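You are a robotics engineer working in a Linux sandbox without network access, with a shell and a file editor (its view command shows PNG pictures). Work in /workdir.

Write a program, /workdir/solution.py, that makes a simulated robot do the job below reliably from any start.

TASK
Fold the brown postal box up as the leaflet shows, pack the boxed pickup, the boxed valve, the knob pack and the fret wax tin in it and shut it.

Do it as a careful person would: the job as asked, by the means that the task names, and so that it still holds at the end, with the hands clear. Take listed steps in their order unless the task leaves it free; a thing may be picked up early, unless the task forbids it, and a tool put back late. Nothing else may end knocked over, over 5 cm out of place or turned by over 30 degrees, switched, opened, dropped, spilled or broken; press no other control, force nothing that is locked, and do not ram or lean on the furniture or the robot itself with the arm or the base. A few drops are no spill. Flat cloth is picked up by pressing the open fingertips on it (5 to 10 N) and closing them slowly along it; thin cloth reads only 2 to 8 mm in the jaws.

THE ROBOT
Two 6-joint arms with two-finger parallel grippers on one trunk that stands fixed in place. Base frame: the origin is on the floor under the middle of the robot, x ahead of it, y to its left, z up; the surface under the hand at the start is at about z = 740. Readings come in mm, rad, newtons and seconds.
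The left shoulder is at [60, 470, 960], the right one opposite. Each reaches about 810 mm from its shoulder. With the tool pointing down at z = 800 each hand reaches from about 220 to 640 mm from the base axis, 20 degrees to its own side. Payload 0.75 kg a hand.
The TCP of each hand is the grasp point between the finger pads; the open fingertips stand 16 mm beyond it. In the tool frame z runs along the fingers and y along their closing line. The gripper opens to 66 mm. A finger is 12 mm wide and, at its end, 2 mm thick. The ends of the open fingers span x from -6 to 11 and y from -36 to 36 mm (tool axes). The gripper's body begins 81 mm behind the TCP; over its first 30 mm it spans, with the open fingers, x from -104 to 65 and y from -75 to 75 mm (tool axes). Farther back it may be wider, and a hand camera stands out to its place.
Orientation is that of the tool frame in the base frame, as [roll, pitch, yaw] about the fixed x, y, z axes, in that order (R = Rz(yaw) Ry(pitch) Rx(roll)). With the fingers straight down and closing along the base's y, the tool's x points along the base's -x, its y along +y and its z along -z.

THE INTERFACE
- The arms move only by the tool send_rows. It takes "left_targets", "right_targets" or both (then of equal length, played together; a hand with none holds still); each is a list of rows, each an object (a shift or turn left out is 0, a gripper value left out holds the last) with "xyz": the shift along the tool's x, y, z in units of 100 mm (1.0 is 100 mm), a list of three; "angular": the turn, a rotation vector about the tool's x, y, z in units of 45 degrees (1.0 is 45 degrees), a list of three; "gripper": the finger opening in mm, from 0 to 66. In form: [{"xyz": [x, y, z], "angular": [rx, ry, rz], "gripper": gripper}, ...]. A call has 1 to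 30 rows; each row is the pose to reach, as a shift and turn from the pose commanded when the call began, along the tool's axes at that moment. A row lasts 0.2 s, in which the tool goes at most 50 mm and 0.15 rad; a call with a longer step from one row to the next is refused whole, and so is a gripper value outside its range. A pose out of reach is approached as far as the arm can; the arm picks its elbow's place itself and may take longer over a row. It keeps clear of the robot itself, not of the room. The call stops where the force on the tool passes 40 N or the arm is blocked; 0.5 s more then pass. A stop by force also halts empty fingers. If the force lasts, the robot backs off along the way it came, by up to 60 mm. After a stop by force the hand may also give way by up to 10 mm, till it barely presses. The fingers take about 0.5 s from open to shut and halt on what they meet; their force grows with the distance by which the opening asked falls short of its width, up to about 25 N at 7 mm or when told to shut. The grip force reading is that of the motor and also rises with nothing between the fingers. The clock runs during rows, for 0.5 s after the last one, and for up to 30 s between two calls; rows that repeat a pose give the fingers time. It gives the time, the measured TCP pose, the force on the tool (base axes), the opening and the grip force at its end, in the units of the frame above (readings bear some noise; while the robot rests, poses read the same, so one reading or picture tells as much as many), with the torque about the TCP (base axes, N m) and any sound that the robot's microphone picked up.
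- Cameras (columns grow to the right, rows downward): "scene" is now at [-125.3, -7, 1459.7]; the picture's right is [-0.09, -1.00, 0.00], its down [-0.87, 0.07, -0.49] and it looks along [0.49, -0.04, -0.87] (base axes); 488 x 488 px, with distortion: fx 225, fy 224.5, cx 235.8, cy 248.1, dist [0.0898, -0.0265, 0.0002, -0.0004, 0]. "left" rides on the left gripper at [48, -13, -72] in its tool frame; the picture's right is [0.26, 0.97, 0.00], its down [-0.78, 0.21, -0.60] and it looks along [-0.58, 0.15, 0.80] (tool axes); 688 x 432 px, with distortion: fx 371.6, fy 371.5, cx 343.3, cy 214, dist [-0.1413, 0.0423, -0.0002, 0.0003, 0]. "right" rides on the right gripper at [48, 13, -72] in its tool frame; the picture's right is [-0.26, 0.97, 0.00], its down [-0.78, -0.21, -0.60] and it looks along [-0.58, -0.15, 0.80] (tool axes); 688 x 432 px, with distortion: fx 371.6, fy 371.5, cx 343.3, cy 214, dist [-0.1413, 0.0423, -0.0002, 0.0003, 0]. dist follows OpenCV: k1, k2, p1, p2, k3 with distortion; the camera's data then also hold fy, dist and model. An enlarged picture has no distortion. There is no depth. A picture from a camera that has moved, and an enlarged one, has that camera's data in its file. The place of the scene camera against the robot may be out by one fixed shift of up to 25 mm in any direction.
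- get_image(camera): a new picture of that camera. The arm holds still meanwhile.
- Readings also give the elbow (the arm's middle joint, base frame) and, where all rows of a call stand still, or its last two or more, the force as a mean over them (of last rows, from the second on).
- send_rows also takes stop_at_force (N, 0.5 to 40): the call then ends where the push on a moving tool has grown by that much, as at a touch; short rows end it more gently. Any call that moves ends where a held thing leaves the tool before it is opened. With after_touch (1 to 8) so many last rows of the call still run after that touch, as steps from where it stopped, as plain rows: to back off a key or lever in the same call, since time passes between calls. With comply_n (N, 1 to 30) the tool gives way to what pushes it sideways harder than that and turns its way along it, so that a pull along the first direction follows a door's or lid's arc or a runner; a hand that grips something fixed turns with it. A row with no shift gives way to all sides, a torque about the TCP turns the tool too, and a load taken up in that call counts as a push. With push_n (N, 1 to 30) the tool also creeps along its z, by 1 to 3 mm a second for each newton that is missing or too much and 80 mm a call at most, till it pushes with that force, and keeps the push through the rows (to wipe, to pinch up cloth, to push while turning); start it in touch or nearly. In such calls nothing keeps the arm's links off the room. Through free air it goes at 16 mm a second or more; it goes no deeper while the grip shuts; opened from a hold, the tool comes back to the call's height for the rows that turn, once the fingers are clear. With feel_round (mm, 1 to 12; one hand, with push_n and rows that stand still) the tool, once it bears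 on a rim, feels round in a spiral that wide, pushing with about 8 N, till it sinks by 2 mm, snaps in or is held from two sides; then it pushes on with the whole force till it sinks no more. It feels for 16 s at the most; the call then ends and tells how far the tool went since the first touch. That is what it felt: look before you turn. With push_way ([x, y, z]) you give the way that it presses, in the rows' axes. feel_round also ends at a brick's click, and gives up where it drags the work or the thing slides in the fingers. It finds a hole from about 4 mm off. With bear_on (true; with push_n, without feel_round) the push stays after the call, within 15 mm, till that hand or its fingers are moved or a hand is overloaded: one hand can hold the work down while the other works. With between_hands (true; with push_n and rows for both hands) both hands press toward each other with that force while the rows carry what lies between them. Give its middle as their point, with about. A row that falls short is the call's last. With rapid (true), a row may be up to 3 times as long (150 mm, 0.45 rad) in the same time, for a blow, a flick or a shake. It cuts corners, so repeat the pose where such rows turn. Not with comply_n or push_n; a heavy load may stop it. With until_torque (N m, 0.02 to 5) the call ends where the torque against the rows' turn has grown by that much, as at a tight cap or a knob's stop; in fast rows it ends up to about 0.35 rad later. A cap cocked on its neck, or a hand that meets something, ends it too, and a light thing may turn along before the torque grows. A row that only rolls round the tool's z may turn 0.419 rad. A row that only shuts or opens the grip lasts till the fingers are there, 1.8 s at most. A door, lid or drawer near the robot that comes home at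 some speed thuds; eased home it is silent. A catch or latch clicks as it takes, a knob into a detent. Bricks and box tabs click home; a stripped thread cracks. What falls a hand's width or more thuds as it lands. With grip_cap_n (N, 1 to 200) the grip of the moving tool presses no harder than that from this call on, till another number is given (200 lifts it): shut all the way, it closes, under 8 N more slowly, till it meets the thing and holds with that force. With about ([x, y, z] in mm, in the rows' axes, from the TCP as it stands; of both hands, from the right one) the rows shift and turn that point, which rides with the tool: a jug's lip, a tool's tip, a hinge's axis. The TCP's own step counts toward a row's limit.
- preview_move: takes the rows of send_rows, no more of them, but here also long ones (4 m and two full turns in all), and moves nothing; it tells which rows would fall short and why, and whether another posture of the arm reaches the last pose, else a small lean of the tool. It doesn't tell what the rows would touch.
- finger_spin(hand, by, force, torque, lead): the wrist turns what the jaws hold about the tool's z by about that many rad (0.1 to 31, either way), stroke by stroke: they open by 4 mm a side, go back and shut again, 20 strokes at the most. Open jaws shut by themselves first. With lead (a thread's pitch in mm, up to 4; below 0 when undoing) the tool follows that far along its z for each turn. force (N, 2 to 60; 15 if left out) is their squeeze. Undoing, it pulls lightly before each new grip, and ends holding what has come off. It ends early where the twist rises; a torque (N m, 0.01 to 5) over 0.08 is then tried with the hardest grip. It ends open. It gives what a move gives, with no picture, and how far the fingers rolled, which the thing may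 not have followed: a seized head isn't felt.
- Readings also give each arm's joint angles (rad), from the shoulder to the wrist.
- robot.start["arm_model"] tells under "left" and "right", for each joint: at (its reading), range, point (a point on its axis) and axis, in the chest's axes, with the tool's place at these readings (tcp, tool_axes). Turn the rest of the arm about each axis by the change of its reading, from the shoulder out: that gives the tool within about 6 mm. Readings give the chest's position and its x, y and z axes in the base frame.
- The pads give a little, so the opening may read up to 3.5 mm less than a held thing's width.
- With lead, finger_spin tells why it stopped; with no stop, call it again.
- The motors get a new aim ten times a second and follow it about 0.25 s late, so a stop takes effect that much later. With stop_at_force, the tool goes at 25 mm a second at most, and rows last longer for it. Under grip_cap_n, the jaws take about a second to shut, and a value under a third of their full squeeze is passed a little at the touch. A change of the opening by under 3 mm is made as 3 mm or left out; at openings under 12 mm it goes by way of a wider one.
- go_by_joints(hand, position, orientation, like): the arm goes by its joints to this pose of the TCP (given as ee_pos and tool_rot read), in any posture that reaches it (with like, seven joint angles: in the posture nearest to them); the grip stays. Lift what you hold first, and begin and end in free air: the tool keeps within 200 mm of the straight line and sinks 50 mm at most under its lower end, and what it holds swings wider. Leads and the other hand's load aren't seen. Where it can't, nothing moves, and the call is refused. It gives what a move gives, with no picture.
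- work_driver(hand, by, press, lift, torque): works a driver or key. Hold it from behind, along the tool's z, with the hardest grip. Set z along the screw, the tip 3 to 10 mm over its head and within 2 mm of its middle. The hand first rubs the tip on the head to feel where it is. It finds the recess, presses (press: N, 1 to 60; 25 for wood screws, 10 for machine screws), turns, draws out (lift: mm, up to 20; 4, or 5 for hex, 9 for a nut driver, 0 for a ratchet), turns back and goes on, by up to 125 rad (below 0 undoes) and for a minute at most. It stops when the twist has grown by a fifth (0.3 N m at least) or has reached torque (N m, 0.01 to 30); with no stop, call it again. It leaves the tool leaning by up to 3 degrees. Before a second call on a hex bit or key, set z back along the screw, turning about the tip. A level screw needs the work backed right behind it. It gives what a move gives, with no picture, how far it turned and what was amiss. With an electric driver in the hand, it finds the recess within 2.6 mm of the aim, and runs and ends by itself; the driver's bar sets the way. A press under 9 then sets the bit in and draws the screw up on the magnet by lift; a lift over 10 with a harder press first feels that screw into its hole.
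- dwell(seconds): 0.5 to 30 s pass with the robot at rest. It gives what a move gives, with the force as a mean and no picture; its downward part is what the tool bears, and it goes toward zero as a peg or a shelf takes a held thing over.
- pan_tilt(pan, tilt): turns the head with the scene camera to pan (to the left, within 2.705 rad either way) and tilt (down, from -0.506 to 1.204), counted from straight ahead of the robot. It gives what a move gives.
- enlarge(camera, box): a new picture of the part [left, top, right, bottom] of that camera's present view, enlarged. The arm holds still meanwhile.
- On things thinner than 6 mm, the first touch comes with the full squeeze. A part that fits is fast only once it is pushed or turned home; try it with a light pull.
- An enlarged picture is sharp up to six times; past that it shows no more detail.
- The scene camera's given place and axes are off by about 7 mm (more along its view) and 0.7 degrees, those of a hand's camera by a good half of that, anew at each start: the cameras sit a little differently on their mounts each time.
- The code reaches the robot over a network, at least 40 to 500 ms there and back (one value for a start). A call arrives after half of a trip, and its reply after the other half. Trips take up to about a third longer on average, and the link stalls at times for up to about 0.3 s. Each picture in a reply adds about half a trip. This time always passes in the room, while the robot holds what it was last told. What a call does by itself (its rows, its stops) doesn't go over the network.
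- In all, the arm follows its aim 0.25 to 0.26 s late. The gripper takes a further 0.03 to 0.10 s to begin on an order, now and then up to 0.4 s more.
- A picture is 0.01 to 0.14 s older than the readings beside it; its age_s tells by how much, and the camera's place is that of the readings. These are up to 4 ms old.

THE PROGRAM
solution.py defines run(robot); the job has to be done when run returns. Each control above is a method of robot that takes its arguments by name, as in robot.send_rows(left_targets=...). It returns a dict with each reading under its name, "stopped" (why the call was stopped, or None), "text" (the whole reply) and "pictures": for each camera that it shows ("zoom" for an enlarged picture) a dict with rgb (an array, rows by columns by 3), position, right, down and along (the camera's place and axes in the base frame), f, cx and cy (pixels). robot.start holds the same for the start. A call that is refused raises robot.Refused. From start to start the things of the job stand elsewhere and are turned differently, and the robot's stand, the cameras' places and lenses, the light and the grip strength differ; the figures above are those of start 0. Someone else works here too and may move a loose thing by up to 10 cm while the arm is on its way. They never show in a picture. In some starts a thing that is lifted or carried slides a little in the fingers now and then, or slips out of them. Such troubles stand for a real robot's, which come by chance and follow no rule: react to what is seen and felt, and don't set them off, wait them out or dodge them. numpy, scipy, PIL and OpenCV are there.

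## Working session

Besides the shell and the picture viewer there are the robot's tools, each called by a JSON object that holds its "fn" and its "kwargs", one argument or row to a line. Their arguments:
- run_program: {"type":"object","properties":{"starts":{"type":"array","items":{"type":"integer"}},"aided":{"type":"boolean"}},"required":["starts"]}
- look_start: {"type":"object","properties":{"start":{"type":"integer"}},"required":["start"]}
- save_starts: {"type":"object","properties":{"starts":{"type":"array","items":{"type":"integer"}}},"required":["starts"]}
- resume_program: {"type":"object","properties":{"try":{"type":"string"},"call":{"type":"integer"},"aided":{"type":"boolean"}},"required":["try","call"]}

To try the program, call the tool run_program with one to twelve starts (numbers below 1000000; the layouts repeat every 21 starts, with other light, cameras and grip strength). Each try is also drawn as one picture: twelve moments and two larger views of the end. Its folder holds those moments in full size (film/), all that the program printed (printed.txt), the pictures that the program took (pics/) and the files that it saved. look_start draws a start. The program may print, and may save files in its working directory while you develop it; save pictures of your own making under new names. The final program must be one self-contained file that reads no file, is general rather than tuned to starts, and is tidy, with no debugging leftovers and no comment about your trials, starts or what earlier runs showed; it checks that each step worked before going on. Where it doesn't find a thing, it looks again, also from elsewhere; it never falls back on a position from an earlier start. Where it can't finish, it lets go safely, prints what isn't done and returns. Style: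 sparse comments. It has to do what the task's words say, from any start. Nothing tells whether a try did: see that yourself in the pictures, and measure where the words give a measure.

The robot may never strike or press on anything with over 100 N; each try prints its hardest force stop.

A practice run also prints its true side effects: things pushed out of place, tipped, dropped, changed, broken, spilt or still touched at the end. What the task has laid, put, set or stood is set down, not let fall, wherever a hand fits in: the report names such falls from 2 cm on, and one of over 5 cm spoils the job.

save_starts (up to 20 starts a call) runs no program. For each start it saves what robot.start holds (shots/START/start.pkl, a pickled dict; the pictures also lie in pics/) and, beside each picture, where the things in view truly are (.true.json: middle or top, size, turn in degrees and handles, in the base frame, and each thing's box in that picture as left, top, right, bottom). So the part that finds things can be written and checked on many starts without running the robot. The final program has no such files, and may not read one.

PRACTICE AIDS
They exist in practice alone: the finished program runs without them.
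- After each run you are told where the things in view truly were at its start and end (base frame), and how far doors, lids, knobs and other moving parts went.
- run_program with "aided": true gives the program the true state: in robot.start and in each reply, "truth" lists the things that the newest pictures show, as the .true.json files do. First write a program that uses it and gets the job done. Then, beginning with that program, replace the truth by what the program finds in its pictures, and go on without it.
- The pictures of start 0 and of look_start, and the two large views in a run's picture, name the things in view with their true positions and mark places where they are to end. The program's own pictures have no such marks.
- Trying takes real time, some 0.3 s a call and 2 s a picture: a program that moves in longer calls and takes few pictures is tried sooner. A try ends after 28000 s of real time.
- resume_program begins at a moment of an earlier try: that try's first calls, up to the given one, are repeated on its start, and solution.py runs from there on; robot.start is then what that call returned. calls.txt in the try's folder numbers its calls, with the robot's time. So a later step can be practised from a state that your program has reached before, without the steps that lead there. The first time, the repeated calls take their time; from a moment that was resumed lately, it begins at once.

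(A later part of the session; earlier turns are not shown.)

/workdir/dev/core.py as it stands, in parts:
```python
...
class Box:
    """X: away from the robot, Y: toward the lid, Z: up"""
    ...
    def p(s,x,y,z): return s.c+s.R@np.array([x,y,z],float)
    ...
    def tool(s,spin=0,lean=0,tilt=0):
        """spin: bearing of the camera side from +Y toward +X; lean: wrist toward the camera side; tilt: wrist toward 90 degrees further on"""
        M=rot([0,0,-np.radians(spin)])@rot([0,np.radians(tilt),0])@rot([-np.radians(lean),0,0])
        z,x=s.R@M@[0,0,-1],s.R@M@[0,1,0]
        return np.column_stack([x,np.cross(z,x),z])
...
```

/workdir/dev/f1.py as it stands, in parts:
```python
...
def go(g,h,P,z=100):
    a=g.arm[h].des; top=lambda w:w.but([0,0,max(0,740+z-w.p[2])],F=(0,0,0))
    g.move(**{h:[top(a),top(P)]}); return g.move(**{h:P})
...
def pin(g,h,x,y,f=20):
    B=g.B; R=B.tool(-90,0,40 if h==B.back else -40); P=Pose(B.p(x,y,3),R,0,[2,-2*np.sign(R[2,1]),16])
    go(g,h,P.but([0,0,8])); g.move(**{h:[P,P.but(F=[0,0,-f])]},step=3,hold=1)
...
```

```bash
cd /workdir/dev; cat aid.py; cat f1.py; cat res.py; cat b.sh; cat cals.py
```

```text
SHORT={'left side':'Ls','right side':'Rs','left front ear':'Lfe','right front ear':'Rfe','left back ear':'Lbe','right back ear':'Rbe','front wall':'fw','wall top':'wt','inner wall':'iw','back wall':'bw','lid':'lid','left lid wing':'Lw','right lid wing':'Rw','lid flap':'fl'}
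def truth(r): return {t['name'].replace('brown postal box ',''):t for t in r.get('truth',[])}
def tstr(r):
    t=truth(r); b=t.get('brown postal box')
    return ("box=%.0f,%.0f,%.0f,%.0f,%.0f "%(*b['centre'],b['yaw'],b['tilt']) if b else '')+' '.join(f"{v}={t[k]['now']:.0f}" for k,v in SHORT.items() if k in t and abs(t[k]['now'])>0.5)
def exact_box(th):
    b=th['brown postal box']; loc={'left side':(-96.6,0),'right side':(96.6,0),'front wall':(0,-81.6),'back wall':(0,81.7)}
    if all(abs(th[k]['now'])<2 for k in('back wall','lid') if k in th): loc.update({'lid':(0,134.7),'lid flap':(0,287.5),'left lid wing':(-91.8,211.4),'right lid wing':(91.8,211.4)})
    A=np.array([(0,0)]+[v for k,v in loc.items() if k in th]); Z=np.array([b['centre'][:2]]+[th[k]['pivot'][:2] for k in loc if k in th])
    a,z=(A-A.mean(0))@[1,1j],(Z-Z.mean(0))@[1,1j]; yaw=np.angle((z*a.conj()).sum())
    return Box(Z.mean(0)-rot([0,0,yaw])[:2,:2]@A.mean(0),yaw)
def show(g,h,tag='',B=None):
    w=g.arm[h].des; p,R=g.meas(h,w.at); M=np.eye(3) if B is None else B.R.T
    print(f"[{g.n}] {tag} {h[0]} p={M@(p-(0 if B is None else B.c))} d={M@(p-w.p)} F={np.round(M@g.force(h)).astype(int)} g={g.last[h+'_grip_width']} {tstr(g.last)}")
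def guarded(f):
    def run(robot):
        g=Rig(robot)
        pickle.dump({k:v for k,v in robot.start.items() if k!='pictures'},open('start.pkl','wb'))
        try: f(robot,g)
        finally: pickle.dump(g.log,open('log.pkl','wb'))
    return run
def staged(stages):
    @guarded
    def run(robot,g):
        first=0; g.ang={}
        if RES:
            first=RES['stage']; g.n=RES['n']; g.ang=RES['ang']
            for h in HANDS:
                a=g.arm[h]; d=RES[h]; a.set(d['err']); a.qd=np.array(d['qd']); a.off=np.array(d['off']); a.cmd=tuple(map(np.array,d['cmd'])); a.des=Pose(**{k:np.array(v) if k!='grip' else v for k,v in d['des'].items()})
            g.look()
        snaps={}
        for i,f in enumerate(stages):
            if i<first: continue
            L=lambda v:np.asarray(v).tolist()
            snaps[i]=dict(stage=i,n=g.n,ang=dict(g.ang),**{h:dict(err=L(a.err),qd=L(a.qd),off=L(a.off),cmd=[L(x) for x in a.cmd],des={k:L(v) for k,v in vars(a.des).items()}) for h,a in g.arm.items()})
            pickle.dump(snaps,open('snaps.pkl','wb')); print('== stage',i,f.__name__,'call',g.n)
            f(g)
    return run
def done(g): pass
def relook(g):
    g.look()
    if not getattr(g.r,'fake',False) is True or not hasattr(g,'B'): g.B=exact_box(truth(g.last))
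    return g.B
UP=np.array([0,0,1.])
def go(g,h,P,z=100):
    a=g.arm[h].des; top=lambda w:w.but([0,0,max(0,740+z-w.p[2])],F=(0,0,0))
    g.move(**{h:[top(a),top(P)]}); return g.move(**{h:P})
def shoulder_spin(g,h,p):
    d=g.B.local(g.arm[h].ch.pt[1])-g.B.local(p); return np.degrees(np.arctan2(d[0],d[1]))
def pin(g,h,x,y,f=20):
    B=g.B; R=B.tool(-90,0,40 if h==B.back else -40); P=Pose(B.p(x,y,3),R,0,[2,-2*np.sign(R[2,1]),16])
    go(g,h,P.but([0,0,8])); g.move(**{h:[P,P.but(F=[0,0,-f])]},step=3,hold=1)
def unpin(g,h,up=70):
    P=g.arm[h].des.but(F=[0,0,0]); g.move(**{h:[P,P.but([0,0,4]),P.but([0,0,up])]})
def park(g,h):
    B=g.B; t=1 if h==B.back else -1; go(g,h,Pose(B.p(0,t*210,130),B.tool(-90,0,t*15)))
def drag(g,T):
    B=g.B; W={}
    for h,y in ((B.front,-40),(B.back,210)):
        x=np.clip(T.c[0]-B.p(0,y,0)[0],-60,60); R=T.tool(-90,0,30 if h==B.back else -30)
        W[h]=(x,y,Pose(B.p(x,y,3),R,0,[2,-2*np.sign(R[2,1]),16]))
    g.transit(**{h:w[2].but([0,0,90]) for h,w in W.items()}); g.move(**{h:w[2].but([0,0,8]) for h,w in W.items()})
    g.move(**{h:[w[2],w[2].but(F=[0,0,-6])] for h,w in W.items()},step=3,hold=1)
    turn=(T.yaw-B.yaw+np.pi)%(2*np.pi)-np.pi; m0,m1=B.p(0,70,0),T.p(0,70,0); way={h:[] for h in W}
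    for t in np.linspace(0,1,6)[1:]:
        M=Box([0,0],B.yaw+turn*t); M.c=m0+(m1-m0)*t-M.d(0,70,0)
        for h,(x,y,P) in W.items(): way[h].append(P.but(p=M.p(x,y,3),F=[0,0,-6]))
    g.move(**way,step=8,hold=1)
    g.move(**{h:[w[-1].but(F=[0,0,0]),w[-1].but([0,0,5],F=[0,0,0]),w[-1].but([0,0,70],F=[0,0,0])] for h,w in way.items()})
    if g.r.fake is True if hasattr(type(g.r),'fake') else False: g.B=T
def scoop(g,h,other,hinge,out,r,R,N=9,top=50):
    """lift an edge that lies r from its crease by pushing on it with the inside of an open finger"""
    at=finger(R,out); P=g.arm[other].des
    arc=lambda th,r:hinge+r*(out*cosd(th)+UP*sind(th))
    W=Pose(arc(0,r+5),R,66,at); go(g,h,W.but([0,0,8])); g.move(**{h:[W,W.but(p=arc(0,r),F=-2*UP)]},step=3)
    g.move(**{h:W.but(p=arc(0,r),F=-N*out-2*UP),other:P.but(F=P.F+out*N/2)},hold=1); show(g,h,'edge',g.B)
    hinge=hinge+out*((g.meas(h,at)[0]-hinge)@out-r)
    g.move(**{h:[W.but(p=arc(th,r),F=-N*(arc(th,1)-hinge)+2*(arc(th+90,1)-hinge)) for th in (3,6,10,*range(15,top+1,5))]},step=5); show(g,h,top,g.B)
    g.move(**{h:[W.but(p=arc(top,r+3)),W.but(p=arc(top-15,r+11)),W.but(p=arc(10,r+9))],other:P},step=8); show(g,h,'off',g.B)
    return W
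def side(g,s):
    B=relook(g); F,L=B.front,B.back; y=-45
    R=B.tool(180,28 if s<0 else 35,-s*10)
    W=scoop(g,F,L,B.p(s*96.6,-25,0),B.d(s,0,0),53,R)
    B=relook(g); arc=lambda th,r,e=0,dz=0:W.but(p=B.p(s*(96.6+r*cosd(th)+e*sind(th)),y,1.5+r*sind(th)-e*cosd(th)+dz))
    g.move(**{F:[arc(10,62)]+[arc(th,53,0,-11) for th in (15,25,35,45,55,65)]+[arc(th,42,1.5) for th in (80,95,110,125,135,143)]},step=7,hold=1); show(g,F,'over',B)
    g.call('dwell',seconds=18); g.ang['side',s]=83
    g.move(**{F:[arc(th,42,1.5) for th in (125,105,85)]+[arc(72,46)]},step=12); show(g,F,'rest',B)
def pegs(g,A,Bp,up,cam):
    """the inner tips of the two fingers at A and Bp, the wrist toward up, the camera toward cam"""
    y=unit(Bp-A); z=-unit(up-y*(up@y)); x=np.cross(y,z); k=np.sign(x@cam)
    return Pose((A+Bp)/2,np.column_stack([k*x,k*y,z]),np.linalg.norm(Bp-A),[2,0,16])
def bulge(R,way,n,depth):
    """how far the finger on the side `way` stands out along n from its inner tip, up to depth above that tip"""
    k=np.sign(R[:,1]@way); P=np.array([[x,k*y,-d] for d in range(0,60,2) for x in (-6-.3*d,6+.3*d) for y in (.096*d,2+.46*d)])@R.T
    return (P[P[:,2]<=max(depth,P[:4,2].min())]@n).max()
def ear(g,sx,sy,over=160):
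    B=relook(g); h=B.front if sy<0 else B.back; ang=dict(g.ang); ang['side',sx]=86; name=('ear',sx,sy); way=[]
    lean={(1,-1):8,(-1,-1):0,(1,1):22,(-1,1):0}[sx,sy]; up=B.d(0,sy*sind(lean),cosd(lean))
    for th in (0,0,15,30,45,60,75,90,105,120,135,150,over):
        ang[name]=th; r=np.interp(th,[0,60],[31,38]); rho=max(26,-r*cosd(th)); zi=np.interp(th,[0,over],[26-lean*.5,26]); zo=np.interp(th,[0,over],[26+lean*.6,26])
        I=B.p(*spot(name,ang,sx*(96.6+zi),sy*(78.2+r),0)); O=B.p(*spot(('side',sx),ang,sx*(96.6+zo),sy*(78.2-rho),0))
        ni,no=B.R@placed(name,ang)[0][:,2],B.R@placed(('side',sx),ang)[0][:,2]
        cam=B.d(sx*cosd(th/2),sy*sind(th/2),0); P=pegs(g,O,I,up,cam)
        for _ in range(2): P=pegs(g,O-no*bulge(P.R,O-I,no,52-zo),I-ni*bulge(P.R,I-O,ni,52-zi),up,cam)
        way.append(P.but(B.d(sx*10,0,0) if not way else 0,grip=min(66,P.grip)))
    go(g,h,way[0],90); g.move(**{h:way},step=7,hold=1); show(g,h,'pinch',B)
    g.call('dwell',seconds=15); g.ang[name]=95
    g.move(**{h:way[:5:-1]},step=10); show(g,h,'rest',B); g.move(**{h:way[6].but([0,0,60])})
def s_begin(g):
    for h in HANDS: g.arm[h].set(CALS[0][h])
    g.call('pan_tilt',pan=0,tilt=0.9)
    g.joints('left',[330,200,980],DOWN); g.joints('right',[330,-250,980],DOWN); B=relook(g)
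    drag(g,Box([420,-55],0)); park(g,B.front); relook(g); print(tstr(g.last))
def s_sides(g):
    B=relook(g); pin(g,B.back,0,40); side(g,-1); park(g,B.front); side(g,1)
def s_front_ears(g):
    ear(g,1,-1); ear(g,-1,-1); g.zoom(g.B.p(0,0,0),180)
def s_back_ears(g):
    B=relook(g); park(g,B.front); unpin(g,B.back); park(g,B.back); pin(g,B.front,0,-40,12); ear(g,-1,1); ear(g,1,1)
    park(g,B.back); unpin(g,B.front); park(g,B.front); relook(g); print(tstr(g.last)); g.zoom(g.B.p(0,0,0),180)
run=staged([s_begin,s_sides,s_front_ears,s_back_ears,done])
import sys,pickle
if len(sys.argv)<2: open('/workdir/dev/RES.py','w').write('RES=None\n')
else:
    s=pickle.load(open(f'/workdir/runs/{sys.argv[1]}/snaps.pkl','rb'))[int(sys.argv[2])]; print('call',s['n'])
    open('/workdir/dev/RES.py','w').write('RES='+repr(s).replace('np.float64','float')+'\n')
#!/bin/bash
cd /workdir/dev; cat "$@" > /workdir/solution.py
CALS={0: {'left': [-0.00808, 0.0029, 0.00279, 0.02384, -0.00408, -0.06635, -0.08945, 1.4375, -0.4449, -0.00458, -0.0027, 0.0009, -0.46745, 0.73707, 3.07135, -0.00713, 0.00101, 0.00254], 'right': [-0.00254, 0.00293, 0.00821, -0.00078, 0.03301, -0.02053, 9.97883, 2.25619, 1.52492, 0.00206, -0.00343, -0.00028, -4.80258, -2.70059, 4.07654, -0.00114, -0.00416, -0.00093]}, 9: {'left': [0.00482, -0.00042, 0.0003, -0.01441, 0.02645, -0.00241, 5.23557, -0.06681, -0.92123, -0.00107, 0.00137, -0.00054, 5.54613, -4.28295, -3.90787, -0.00276, -0.00031, 0.00182], 'right': [-0.01412, -0.00886, -0.00659, 0.04657, 0.03368, 0.00359, 3.89775, -2.13273, 0.78698, 0.00341, 0.01379, -0.00156, 0.09738, 1.95108, -3.73759, -0.00261, 0.00229, -0.00053]}}
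```

```bash
cd /workdir/dev; cat fake.py; cat clear.py
```

```text
"""kinematic dry run of solution.py with clearance checks; the script keeps g.B and g.ang"""
import sys,pickle,json,os
exec(open('/workdir/solution.py').read()); exec(open('/workdir/dev/clear.py').read())
V=len(sys.argv)>2; RIG=[]
_init=Rig.__init__
def _i(s,*a): _init(s,*a); RIG.append(s)
Rig.__init__=_i
_aim=Arm.aim
def _a(s,w):
    r=_aim(s,w); s.__dict__.setdefault('trace',[]).append((s.qd.copy(),w.grip)); return r
Arm.aim=_a
_mv=Rig.move
def _m(s,*a,**kw):
    for h in HANDS: s.arm[h].trace=[(s.arm[h].qd.copy(),s.arm[h].des.grip)]
    r=_mv(s,*a,**kw); out={}; n=max(len(s.arm[h].trace) for h in HANDS)
    for i in sorted(set(range(n-1,0,-2))):
        clearances({h:handpts(s.arm[h],*s.arm[h].trace[min(i,len(s.arm[h].trace)-1)]) for h in HANDS},getattr(s,'B',None),getattr(s,'ang',{}),out)
    msg=[f'{k}:{v:.0f}' for k,v in out.items()]
    for h in HANDS:
        Q=np.array([t[0] for t in s.arm[h].trace])
        if len(Q)>1:
            if Q[:,1].max()>1.12 or Q[:,2].min()<0.6: msg.append(f'{h[0]}.REACH {Q[:,1].max():.2f},{Q[:,2].min():.2f}')
            if abs(Q[:,4]).min()<0.2: msg.append(f'{h[0]}.SING {abs(Q[:,4]).min():.2f}')
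            if abs(Q[:,5]).max()>2.8: msg.append(f'{h[0]}.ROLL')
            if abs(np.diff(Q,axis=0)).max()>0.25: msg.append(f'{h[0]}.JUMP {abs(np.diff(Q,axis=0)).max():.2f}')
            s.last[h+'_joint angles']=np.insert(Q[-1],2,0); s.r.cur[h+'_joint angles']=s.last[h+'_joint angles']
    f=sys._getframe(1)
    while f.f_code.co_name in('transit','go'): f=f.f_back
    if msg: print(f'  #{s.n} {f.f_code.co_name}',' '.join(msg))
    return r
Rig.move=_m
if not V: show=lambda *a,**k:None
class Fake:
    fake=True
    class Refused(Exception): pass
    def __init__(s,n):
        s.start=pickle.load(open(f'/workdir/shots/{n}/start.pkl','rb')); s.start['truth']=json.load(open(f'/workdir/shots/{n}/pics/000_scene.true.json'))['things']
        s.cur=dict(s.start,text='t: 0'); s.ch={h:Chain(s.start['arm_model'][h]) for h in HANDS}
    def send_rows(s,**kw):
        for h in HANDS:
            p0,R0=np.zeros(3),np.eye(3)
            for r in kw.get(h+'_targets',[]):
                p,R=np.array(r['xyz'])*100,rot(np.array(r['angular'])*np.pi/4)
                if np.linalg.norm(p-p0)>50 or np.linalg.norm(rv(R@R0.T))>0.15: print('  ROW TOO LONG',np.linalg.norm(p-p0),np.linalg.norm(rv(R@R0.T)))
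                p0,R0=p,R
        return dict(s.cur)
    def go_by_joints(s,hand,position,orientation,like=None):
        q,e=s.ch[hand].ik(np.array(position),rpy(orientation),qof(s.cur,hand) if like is None else np.array(like)[USED]); s.cur[hand+'_joint angles']=np.insert(q,2,0); return dict(s.cur)
    def __getattr__(s,n):
        def f(**kw):
            r=dict(s.cur); r['pictures']=dict(r['pictures'],zoom=r['pictures']['scene']); return r
        return f
RES=None; os.chdir("/tmp"); run(Fake(int(sys.argv[1])))

from scipy.spatial import cKDTree
def boxpts(x,y,z,s=7):
    g=[np.linspace(a,b,max(2,int(abs(b-a)/s)+2)) for a,b in (x,y,z)]; P=np.stack(np.meshgrid(*g,indexing='ij'),-1)
    m=np.ones(P.shape[:3],bool); m[1:-1,1:-1,1:-1]=False; return P[m]
BODY={'rail':boxpts((-28,28),(-77,77),(-125,-81)),'d405':np.vstack([boxpts((-111,-60),(-22,22),(-150,-94)),boxpts((-62,-20),(-16,16),(-160,-120))]),
      'body':boxpts((-32,32),(-42,42),(-225,-120)),'cam':np.vstack([boxpts((42,66),(-24,24),(-95,-68)),boxpts((25,45),(-15,15),(-105,-88))])}
def fingerpts(g):
    P=[]
    for d in np.arange(0,98,3.):
        w=min(6+.3*d,29); a,b=.096*min(d,60),min(2+.46*d,25)
        for x in np.linspace(2-w,2+w,int(w/2)+2):
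            for y in (a,b): P+=[(x,g/2+y,16-d),(x,-g/2-y,16-d)]
        for y in np.linspace(a,b,4)[1:-1]:
            for x in (2-w,2+w): P+=[(x,g/2+y,16-d),(x,-g/2-y,16-d)]
    return np.array(P)
def panelpts(name):
    import cv2
    poly=np.array(PANELS[name][3],np.float32); lo,hi=poly.min(0),poly.max(0)
    P=[(x,y) for x in np.arange(lo[0],hi[0],2.5) for y in np.arange(lo[1],hi[1],2.5) if cv2.pointPolygonTest(poly,(float(x),float(y)),False)>0]
    for a,b in zip(poly,np.roll(poly,1,0)): P+=list(np.linspace(a,b,int(np.linalg.norm(a-b)/1.5)+2))
    return np.c_[np.array(P),np.full(len(P),1.45)]
TREES={n:cKDTree(panelpts(n)) for n in PANELS}
def handpts(arm,q,g):
    p,R,J,pts=arm.ch.fk(q,True); D={k:v@R.T+p for k,v in BODY.items()}; D['fing']=fingerpts(g)@R.T+p
    a=unit(pts[4]-pts[2]); u=unit(np.cross(a,[0,0,1])); v=np.cross(a,u)
    D['fore']=np.array([pts[2]+(pts[4]-pts[2])*t+32*(u*np.cos(f)+v*np.sin(f)) for t in np.linspace(0.2,1.08,24) for f in np.arange(0,6.28,.4)])
    return D
def clearances(H,B,ang,out):
    def put(k,d):
        if d<out.get(k,1e9): out[k]=d
    R_=np.vstack(list(H['right'].values())); lab=np.concatenate([[k]*len(v) for k,v in H['right'].items()]); T=cKDTree(R_)
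    for k,v in H['left'].items():
        d,i=T.query(v,distance_upper_bound=30); j=d.argmin()
        if d[j]<25: put(f'HANDS l.{k}-r.{lab[i[j]]}',d[j])
    for h in H:
        for k,v in H[h].items():
            if k!='fing' and v[:,2].min()<772: put(f'{h[0]}.{k}-table',v[:,2].min()-740)
            d=np.hypot(np.maximum(v[:,0]-182,0),np.maximum(v[:,2]-833,0)).min()
            if d<30: put(f'{h[0]}.{k}-PLATE',d)
            d=(((615+(v[:,2]-740)*0.55)-v[:,0])+np.maximum(v[:,2]-1000,0)+np.maximum(abs(v[:,1]+50)-250,0)).min()
            if d<15: put(f'{h[0]}.{k}-leaflet',d)
            if B is None or v[:,2].min()>1020: continue
            loc=(v-B.c)@B.R
            for n in PANELS:
                R,t=placed(n,ang)
                if R[2,2]>.999 and t[2]<1: continue
                d=TREES[n].query((loc-t)@R,distance_upper_bound=15)[0].min()-1.45
                if d<(4 if k=='fing' else 10): put(f'{h[0]}.{k}-{"".join(map(str,n)) if isinstance(n,tuple) else n}',d)
```

View /workdir/start0/pics/000_scene.png

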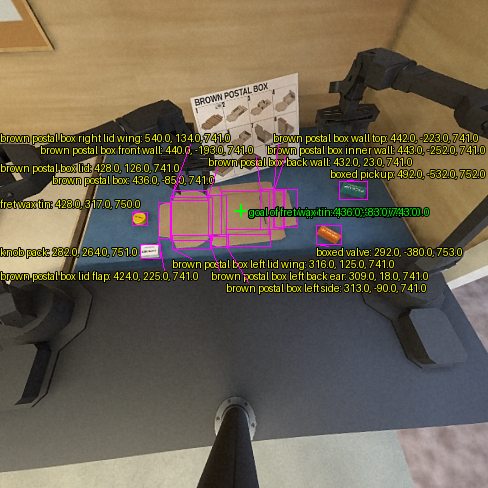

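```bash
cd /workdir; ls pics runs runs/014_start0 runs/014_start0/pics runs/014_start0/film; cat shots/0/pics/000_scene.true.json | python3 -c "
import json,sys
d=json.load(sys.stdin)
for t in d['things']: print(t)
print({k:v for k,v in d.items() if k!='things'})"
```

```text
pics:
all_a.png
leaf.png
m.png
rect.png

runs:
002_start0
003_start0
004_start0
005_start0
005_start1
006_start0
007_start0
008_start0
009_start0
010_start0
010_start9
011_start0
011_start9
012_start0
013_start0
014_start0

runs/014_start0:
calls.txt
film
film.png
log.pkl
pics
printed.txt
solution.py
start.pkl

runs/014_start0/film:
00_0s.png
01_11s.png
02_27s.png
03_39s.png
04_52s.png
05_69s.png
06_149s.png
07_207s.png
08_219s.png
09_244s.png
10_288s.png
11_314s.png

runs/014_start0/pics:
000_left.json
000_left.png
000_right.json
000_right.png
000_scene.json
000_scene.png
004_scene.json
004_scene.png
009_scene.json
009_scene.png
061_scene.json
061_scene.png
095_zoom.json
095_zoom.png
{'name': 'brown postal box', 'centre': [436.0, -85.0, 741.0], 'size': [193.0, 163.0, 3.0], 'yaw': 2.0, 'tilt': 0, 'foot_top_z': [740.0, 743.0], 'box': [221, 191, 269, 234]}
{'name': 'boxed pickup', 'centre': [492.0, -532.0, 752.0], 'size': [90.0, 36.0, 24.0], 'yaw': 61.0, 'tilt': 0, 'foot_top_z': [740.0, 764.0], 'box': [339, 181, 367, 199]}
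{'name': 'brown postal box inside', 'top': [436.0, -83.0, 743.0], 'size': [166.0, 126.0], 'yaw': 2.0}
{'name': 'boxed valve', 'centre': [292.0, -380.0, 753.0], 'size': [75.0, 28.0, 26.0], 'yaw': 47.0, 'tilt': 0, 'foot_top_z': [740.0, 766.0], 'box': [316, 225, 341, 244]}
{'name': 'knob pack', 'centre': [282.0, 264.0, 751.0], 'size': [60.0, 42.0, 22.0], 'yaw': 91.0, 'tilt': 0, 'foot_top_z': [740.0, 762.0], 'box': [140, 244, 160, 258]}
{'name': 'fret wax tin', 'centre': [428.0, 317.0, 750.0], 'size': [48.0, 48.0, 21.0], 'yaw': -113.0, 'tilt': 0, 'foot_top_z': [740.0, 761.0], 'box': [132, 212, 147, 225]}
{'name': 'brown postal box left lid wing', 'centre': [316.0, 125.0, 741.0], 'handles': [[298.0, 137.0, 741.0]], 'moves': 'turns', 'axis': [-0.04, 1.0, 0.0], 'pivot': [336.0, 123.0, 741.0], 'now': 0.0, 'shut_open': [90.0, 0.0], 'box': [172, 235, 210, 249]}
{'name': 'brown postal box left back ear', 'centre': [309.0, 18.0, 741.0], 'handles': [[319.0, 41.0, 741.0]], 'moves': 'turns', 'axis': [1.0, 0.04, 0.0], 'pivot': [309.0, -12.0, 741.0], 'now': 0.0, 'shut_open': [90.0, 0.0], 'box': [211, 234, 228, 247]}
{'name': 'brown postal box lid', 'centre': [428.0, 126.0, 741.0], 'moves': 'turns', 'axis': [1.0, 0.04, 0.0], 'pivot': [431.0, 50.0, 741.0], 'now': 0.0, 'shut_open': [90.0, 0.0], 'box': [170, 197, 212, 240]}
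{'name': 'brown postal box back wall', 'centre': [432.0, 23.0, 741.0], 'moves': 'turns', 'axis': [1.0, 0.04, 0.0], 'pivot': [433.0, -3.0, 741.0], 'now': -0.0, 'shut_open': [90.0, 0.0], 'box': [208, 195, 226, 236]}
{'name': 'brown postal box inner wall', 'centre': [443.0, -252.0, 741.0], 'handles': [[443.0, -271.0, 741.0]], 'moves': 'turns', 'axis': [-1.0, -0.04, 0.0], 'pivot': [442.0, -226.0, 741.0], 'now': -0.0, 'shut_open': [90.0, 0.0], 'box': [274, 189, 297, 227]}
{'name': 'brown postal box wall top', 'centre': [442.0, -223.0, 741.0], 'moves': 'turns', 'axis': [-1.0, -0.04, 0.0], 'pivot': [441.0, -219.0, 741.0], 'now': -0.0, 'shut_open': [90.0, 0.0], 'box': [273, 190, 284, 227]}
{'name': 'brown postal box lid flap', 'centre': [424.0, 225.0, 741.0], 'handles': [[424.0, 239.0, 741.0]], 'moves': 'turns', 'axis': [1.0, 0.04, 0.0], 'pivot': [425.0, 202.0, 741.0], 'now': 0.0, 'shut_open': [90.0, 0.0], 'box': [158, 202, 171, 238]}
{'name': 'brown postal box left side', 'centre': [313.0, -90.0, 741.0], 'moves': 'turns', 'axis': [-0.04, 1.0, 0.0], 'pivot': [340.0, -89.0, 741.0], 'now': 0.0, 'shut_open': [90.0, 0.0], 'box': [226, 229, 270, 246]}
{'name': 'brown postal box front wall', 'centre': [440.0, -193.0, 741.0], 'moves': 'turns', 'axis': [-1.0, -0.04, 0.0], 'pivot': [439.0, -166.0, 741.0], 'now': -0.0, 'shut_open': [90.0, 0.0], 'box': [260, 189, 283, 229]}
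{'name': 'brown postal box right lid wing', 'centre': [540.0, 134.0, 741.0], 'handles': [[556.0, 147.0, 741.0]], 'moves': 'turns', 'axis': [0.04, -1.0, 0.0], 'pivot': [520.0, 130.0, 741.0], 'now': 0.0, 'shut_open': [90.0, 0.0], 'box': [173, 190, 207, 200]}
{'time_s': 0.0}
```

View /workdir/pics/leaf.png

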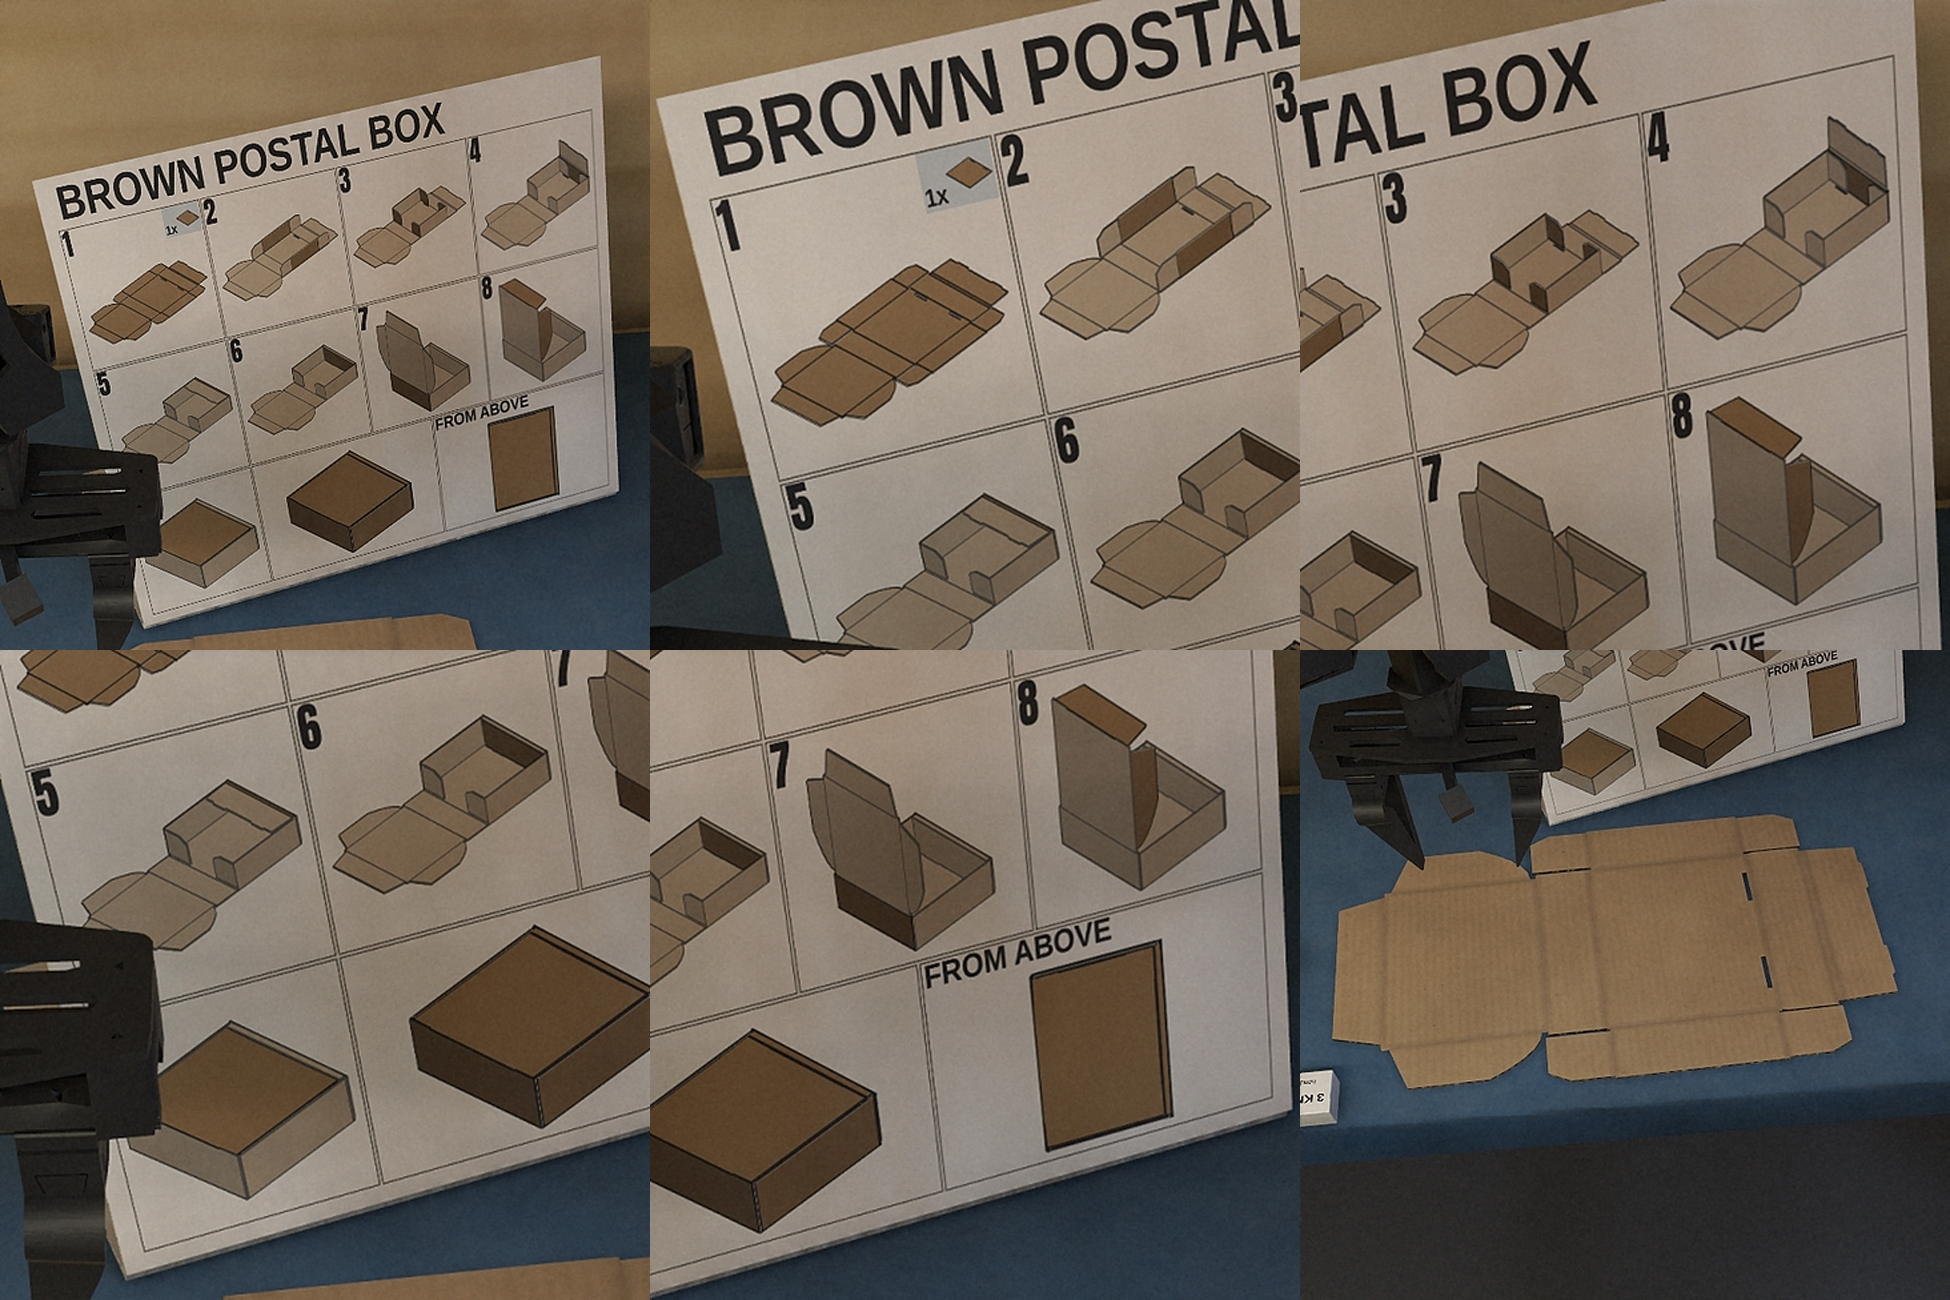

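View /workdir/runs/014_start0/film.png

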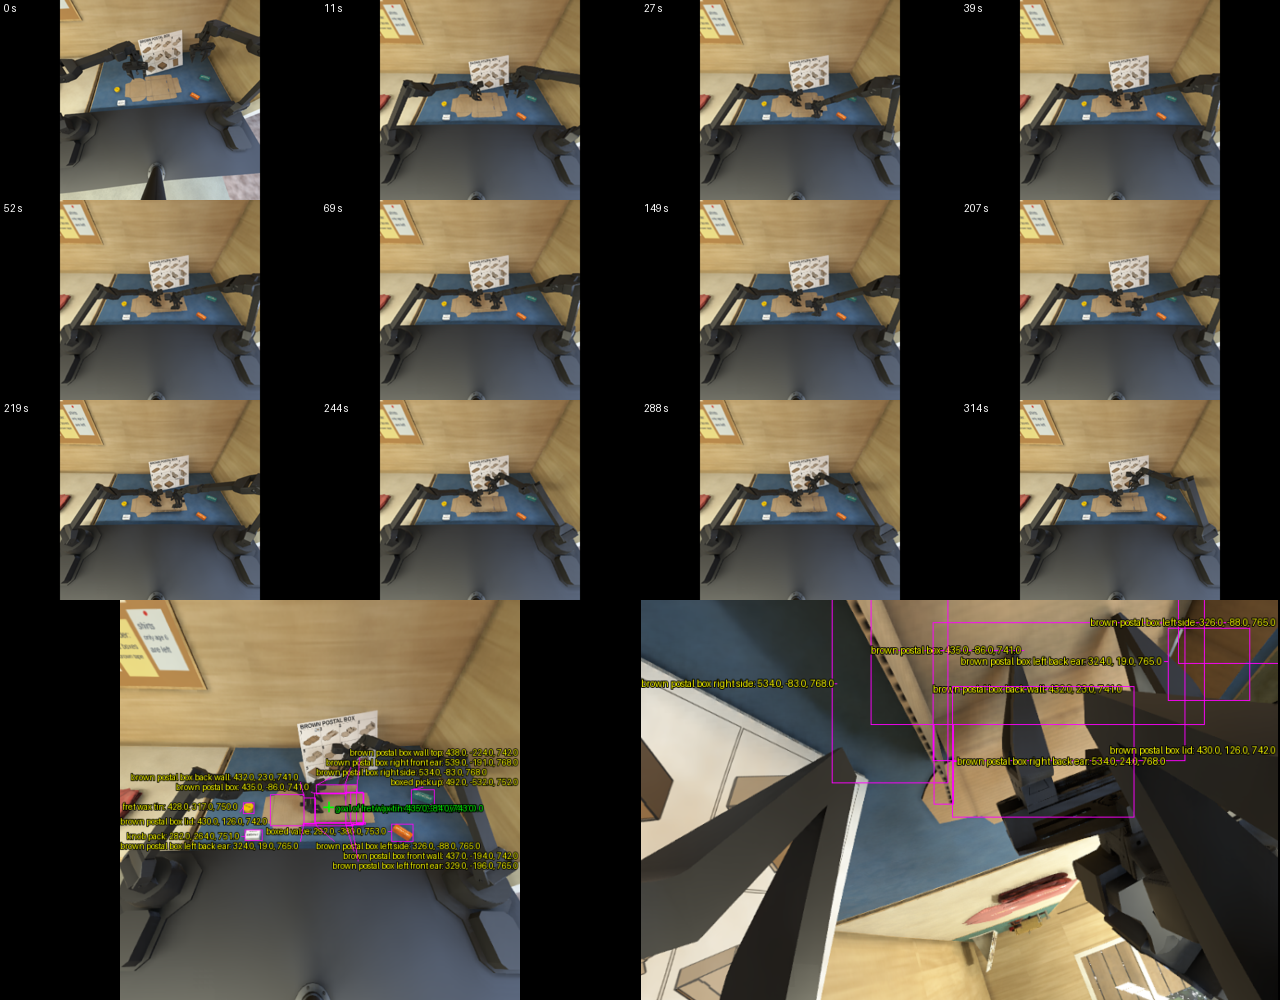

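```bash
cd /workdir/dev; sed -i "s/if k!='fing' and v\[:,2\].min()<772/if k!='fing' and v[:,2].min()<762/" clear.py; python3 res.py; ./b.sh core.py geo.py aid.py cals.py RES.py f1.py; time python3 fake.py 0 2>&1 | tail -70
```

```text
== stage 0 s_begin call 0
box=436,-85,741,2,0 
== stage 1 s_sides call 12
  #19 scoop r.rail-PLATE:23 r.SING 0.11 r.JUMP 0.33
  #20 scoop r.rail-PLATE:22 r.SING 0.11
  #21 scoop r.rail-PLATE:27 r.SING 0.11
  #22 scoop r.rail-PLATE:27 r.SING 0.11
  #23 scoop r.rail-PLATE:21 r.SING 0.11
  #25 side r.rail-PLATE:21 r.SING 0.11
  #27 side r.fing-side-1:-1
  #40 side r.fing-side1:-1
== stage 2 s_front_ears call 40
  #44 ear r.fing-side1:-1 r.fing-ear1-1:-1
  #46 ear r.fing-side1:-1 r.fing-ear1-1:-1
  #47 ear r.fing-side1:-0
  #51 ear r.fing-side-1:-1 r.fing-ear-1-1:-1 HANDS l.rail-r.d405:11
  #53 ear r.fing-side-1:-1 r.fing-ear-1-1:-1 HANDS l.rail-r.d405:9
  #54 ear r.fing-side-1:0
== stage 3 s_back_ears call 55
  #68 ear l.fing-side-1:-1 l.fing-ear-11:-1 HANDS l.d405-r.rail:11
  #70 ear l.fing-side-1:-1 l.fing-ear-11:-1 HANDS l.d405-r.rail:9
  #71 ear l.fing-side-1:0
Traceback (most recent call last):
  File "/workdir/dev/fake.py", line 53, in <module>
    RES=None; os.chdir("/tmp"); run(Fake(int(sys.argv[1])))
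                                ~~~^^^^^^^^^^^^^^^^^^^^^^^^
  File "<string>", line 208, in run
  File "<string>", line 226, in run
  File "<string>", line 311, in s_back_ears
  File "<string>", line 298, in ear
  File "<string>", line 238, in go
  File "/workdir/dev/fake.py", line 15, in _m
    r=_mv(s,*a,**kw); out={}; n=max(len(s.arm[h].trace) for h in HANDS)
  File "<string>", line 110, in move
  File "/workdir/dev/fake.py", line 10, in _a
    r=_aim(s,w); s.__dict__.setdefault('trace',[]).append((s.qd.copy(),w.grip)); return r
  File "<string>", line 66, in aim
RuntimeError: IK MISS left [545.3  25.7 830. ] 79.8 [0.65, 1.22, 0.03, 0.3, 1.54, -2.52]
real	0m5.989s
user	0m6.069s
sys	0m0.045s
```

```bash
cd /workdir/dev; python3 - <<'E'
s=open('f1.py').read()
s=s.replace("R=B.tool(180,28 if s<0 else 35,-s*10)","R=B.tool(180,14 if s<0 else 35,-s*10)")
s=s.replace("lean={(1,-1):8,(-1,-1):0,(1,1):22,(-1,1):0}[sx,sy]","lean={(1,-1):17,(-1,-1):10,(1,1):28,(-1,1):10}[sx,sy]")
s=s.replace("Box([420,-55],0)","Box([420,-25],0)")
s=s.replace("go(g,h,way[0],90)","go(g,h,way[0],80)")
s=s.replace("pin(g,B.back,0,40)","pin(g,B.back,0,50)").replace("pin(g,B.front,0,-40,12)","pin(g,B.front,0,-50,12)")
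open('f1.py','w').write(s)
E
./b.sh core.py geo.py aid.py cals.py RES.py f1.py; time python3 fake.py 0 2>&1 | tail -70
```

```text
== stage 0 s_begin call 0
box=436,-85,741,2,0 
== stage 1 s_sides call 12
  #19 scoop r.rail-PLATE:23
  #20 scoop r.rail-PLATE:22
  #21 scoop r.rail-PLATE:27
  #22 scoop r.rail-PLATE:27
  #23 scoop r.rail-PLATE:21
  #25 side r.rail-PLATE:21
  #27 side r.fing-side-1:-1
  #32 scoop r.REACH 1.18,0.65
  #33 scoop r.REACH 1.20,0.68
  #34 scoop r.REACH 1.17,0.73
  #35 scoop r.REACH 1.17,0.73
  #36 scoop r.REACH 1.19,0.65
  #38 side r.REACH 1.19,0.65
  #40 side r.fing-side1:-1
== stage 2 s_front_ears call 40
  #43 ear r.ROLL
  #44 ear r.fing-side1:-1 r.fing-ear1-1:-1 r.ROLL
  #46 ear r.fing-side1:-1 r.fing-ear1-1:-1
  #47 ear r.fing-side1:-1
  #51 ear r.fing-side-1:-1 r.fing-ear-1-1:-1
  #53 ear r.fing-side-1:-1 r.fing-ear-1-1:-1
  #54 ear r.fing-side-1:-1
== stage 3 s_back_ears call 55
  #68 ear l.fing-side-1:-1 l.fing-ear-11:-1
  #70 ear l.fing-side-1:-1 l.fing-ear-11:-1
  #71 ear l.fing-side-1:-1
  #73 ear l.ROLL
  #74 ear l.ROLL
  #75 ear l.fing-side1:-1 l.fing-ear11:-1 l.REACH 1.15,0.66 l.ROLL
  #77 ear l.fing-side1:-1 l.fing-ear11:-1 l.REACH 1.15,0.66
  #78 ear l.fing-side1:2
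box=436,-85,741,2,0 
== stage 4 done call 85
real	0m7.206s
user	0m7.337s
sys	0m0.060s
```

```bash
cd /workdir/dev; sed -i "s/msg.append(f'{h\[0\]}.ROLL')/msg.append(f'{h[0]}.ROLL {abs(Q[:,5]).max():.2f}')/" fake.py; python3 - <<'E'
s=open('f1.py').read()
s=s.replace("R=B.tool(180,14 if s<0 else 35,-s*10)","R=B.tool(180,14 if s<0 else 40,-s*10)").replace("B.p(s*96.6,-25,0)","B.p(s*96.6,-25 if s<0 else -40,0)")
open('f1.py','w').write(s)
E
./b.sh core.py geo.py aid.py cals.py RES.py f1.py; time python3 fake.py 0 2>&1 | tail -70
```

```text
== stage 0 s_begin call 0
box=436,-85,741,2,0 
== stage 1 s_sides call 12
  #19 scoop r.rail-PLATE:23
  #20 scoop r.rail-PLATE:22
  #21 scoop r.rail-PLATE:27
  #22 scoop r.rail-PLATE:27
  #23 scoop r.rail-PLATE:21
  #25 side r.rail-PLATE:21
  #27 side r.fing-side-1:-1
  #33 scoop r.REACH 1.13,0.86
  #40 side r.fing-side1:-1 r.fing-ear1-1:3
== stage 2 s_front_ears call 40
  #43 ear r.ROLL 2.80
  #44 ear r.fing-side1:-1 r.fing-ear1-1:-1 r.ROLL 2.81
  #46 ear r.fing-side1:-1 r.fing-ear1-1:-1
  #47 ear r.fing-side1:-1
  #51 ear r.fing-side-1:-1 r.fing-ear-1-1:-1
  #53 ear r.fing-side-1:-1 r.fing-ear-1-1:-1
  #54 ear r.fing-side-1:-1
== stage 3 s_back_ears call 55
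  #68 ear l.fing-side-1:-1 l.fing-ear-11:-1
  #70 ear l.fing-side-1:-1 l.fing-ear-11:-1
  #71 ear l.fing-side-1:-1
  #73 ear l.ROLL 2.81
  #74 ear l.ROLL 2.87
  #75 ear l.fing-side1:-1 l.fing-ear11:-1 l.REACH 1.15,0.66 l.ROLL 2.88
  #77 ear l.fing-side1:-1 l.fing-ear11:-1 l.REACH 1.15,0.66
  #78 ear l.fing-side1:2
box=436,-85,741,2,0 
== stage 4 done call 85
real	0m7.301s
user	0m7.434s
sys	0m0.055s
```

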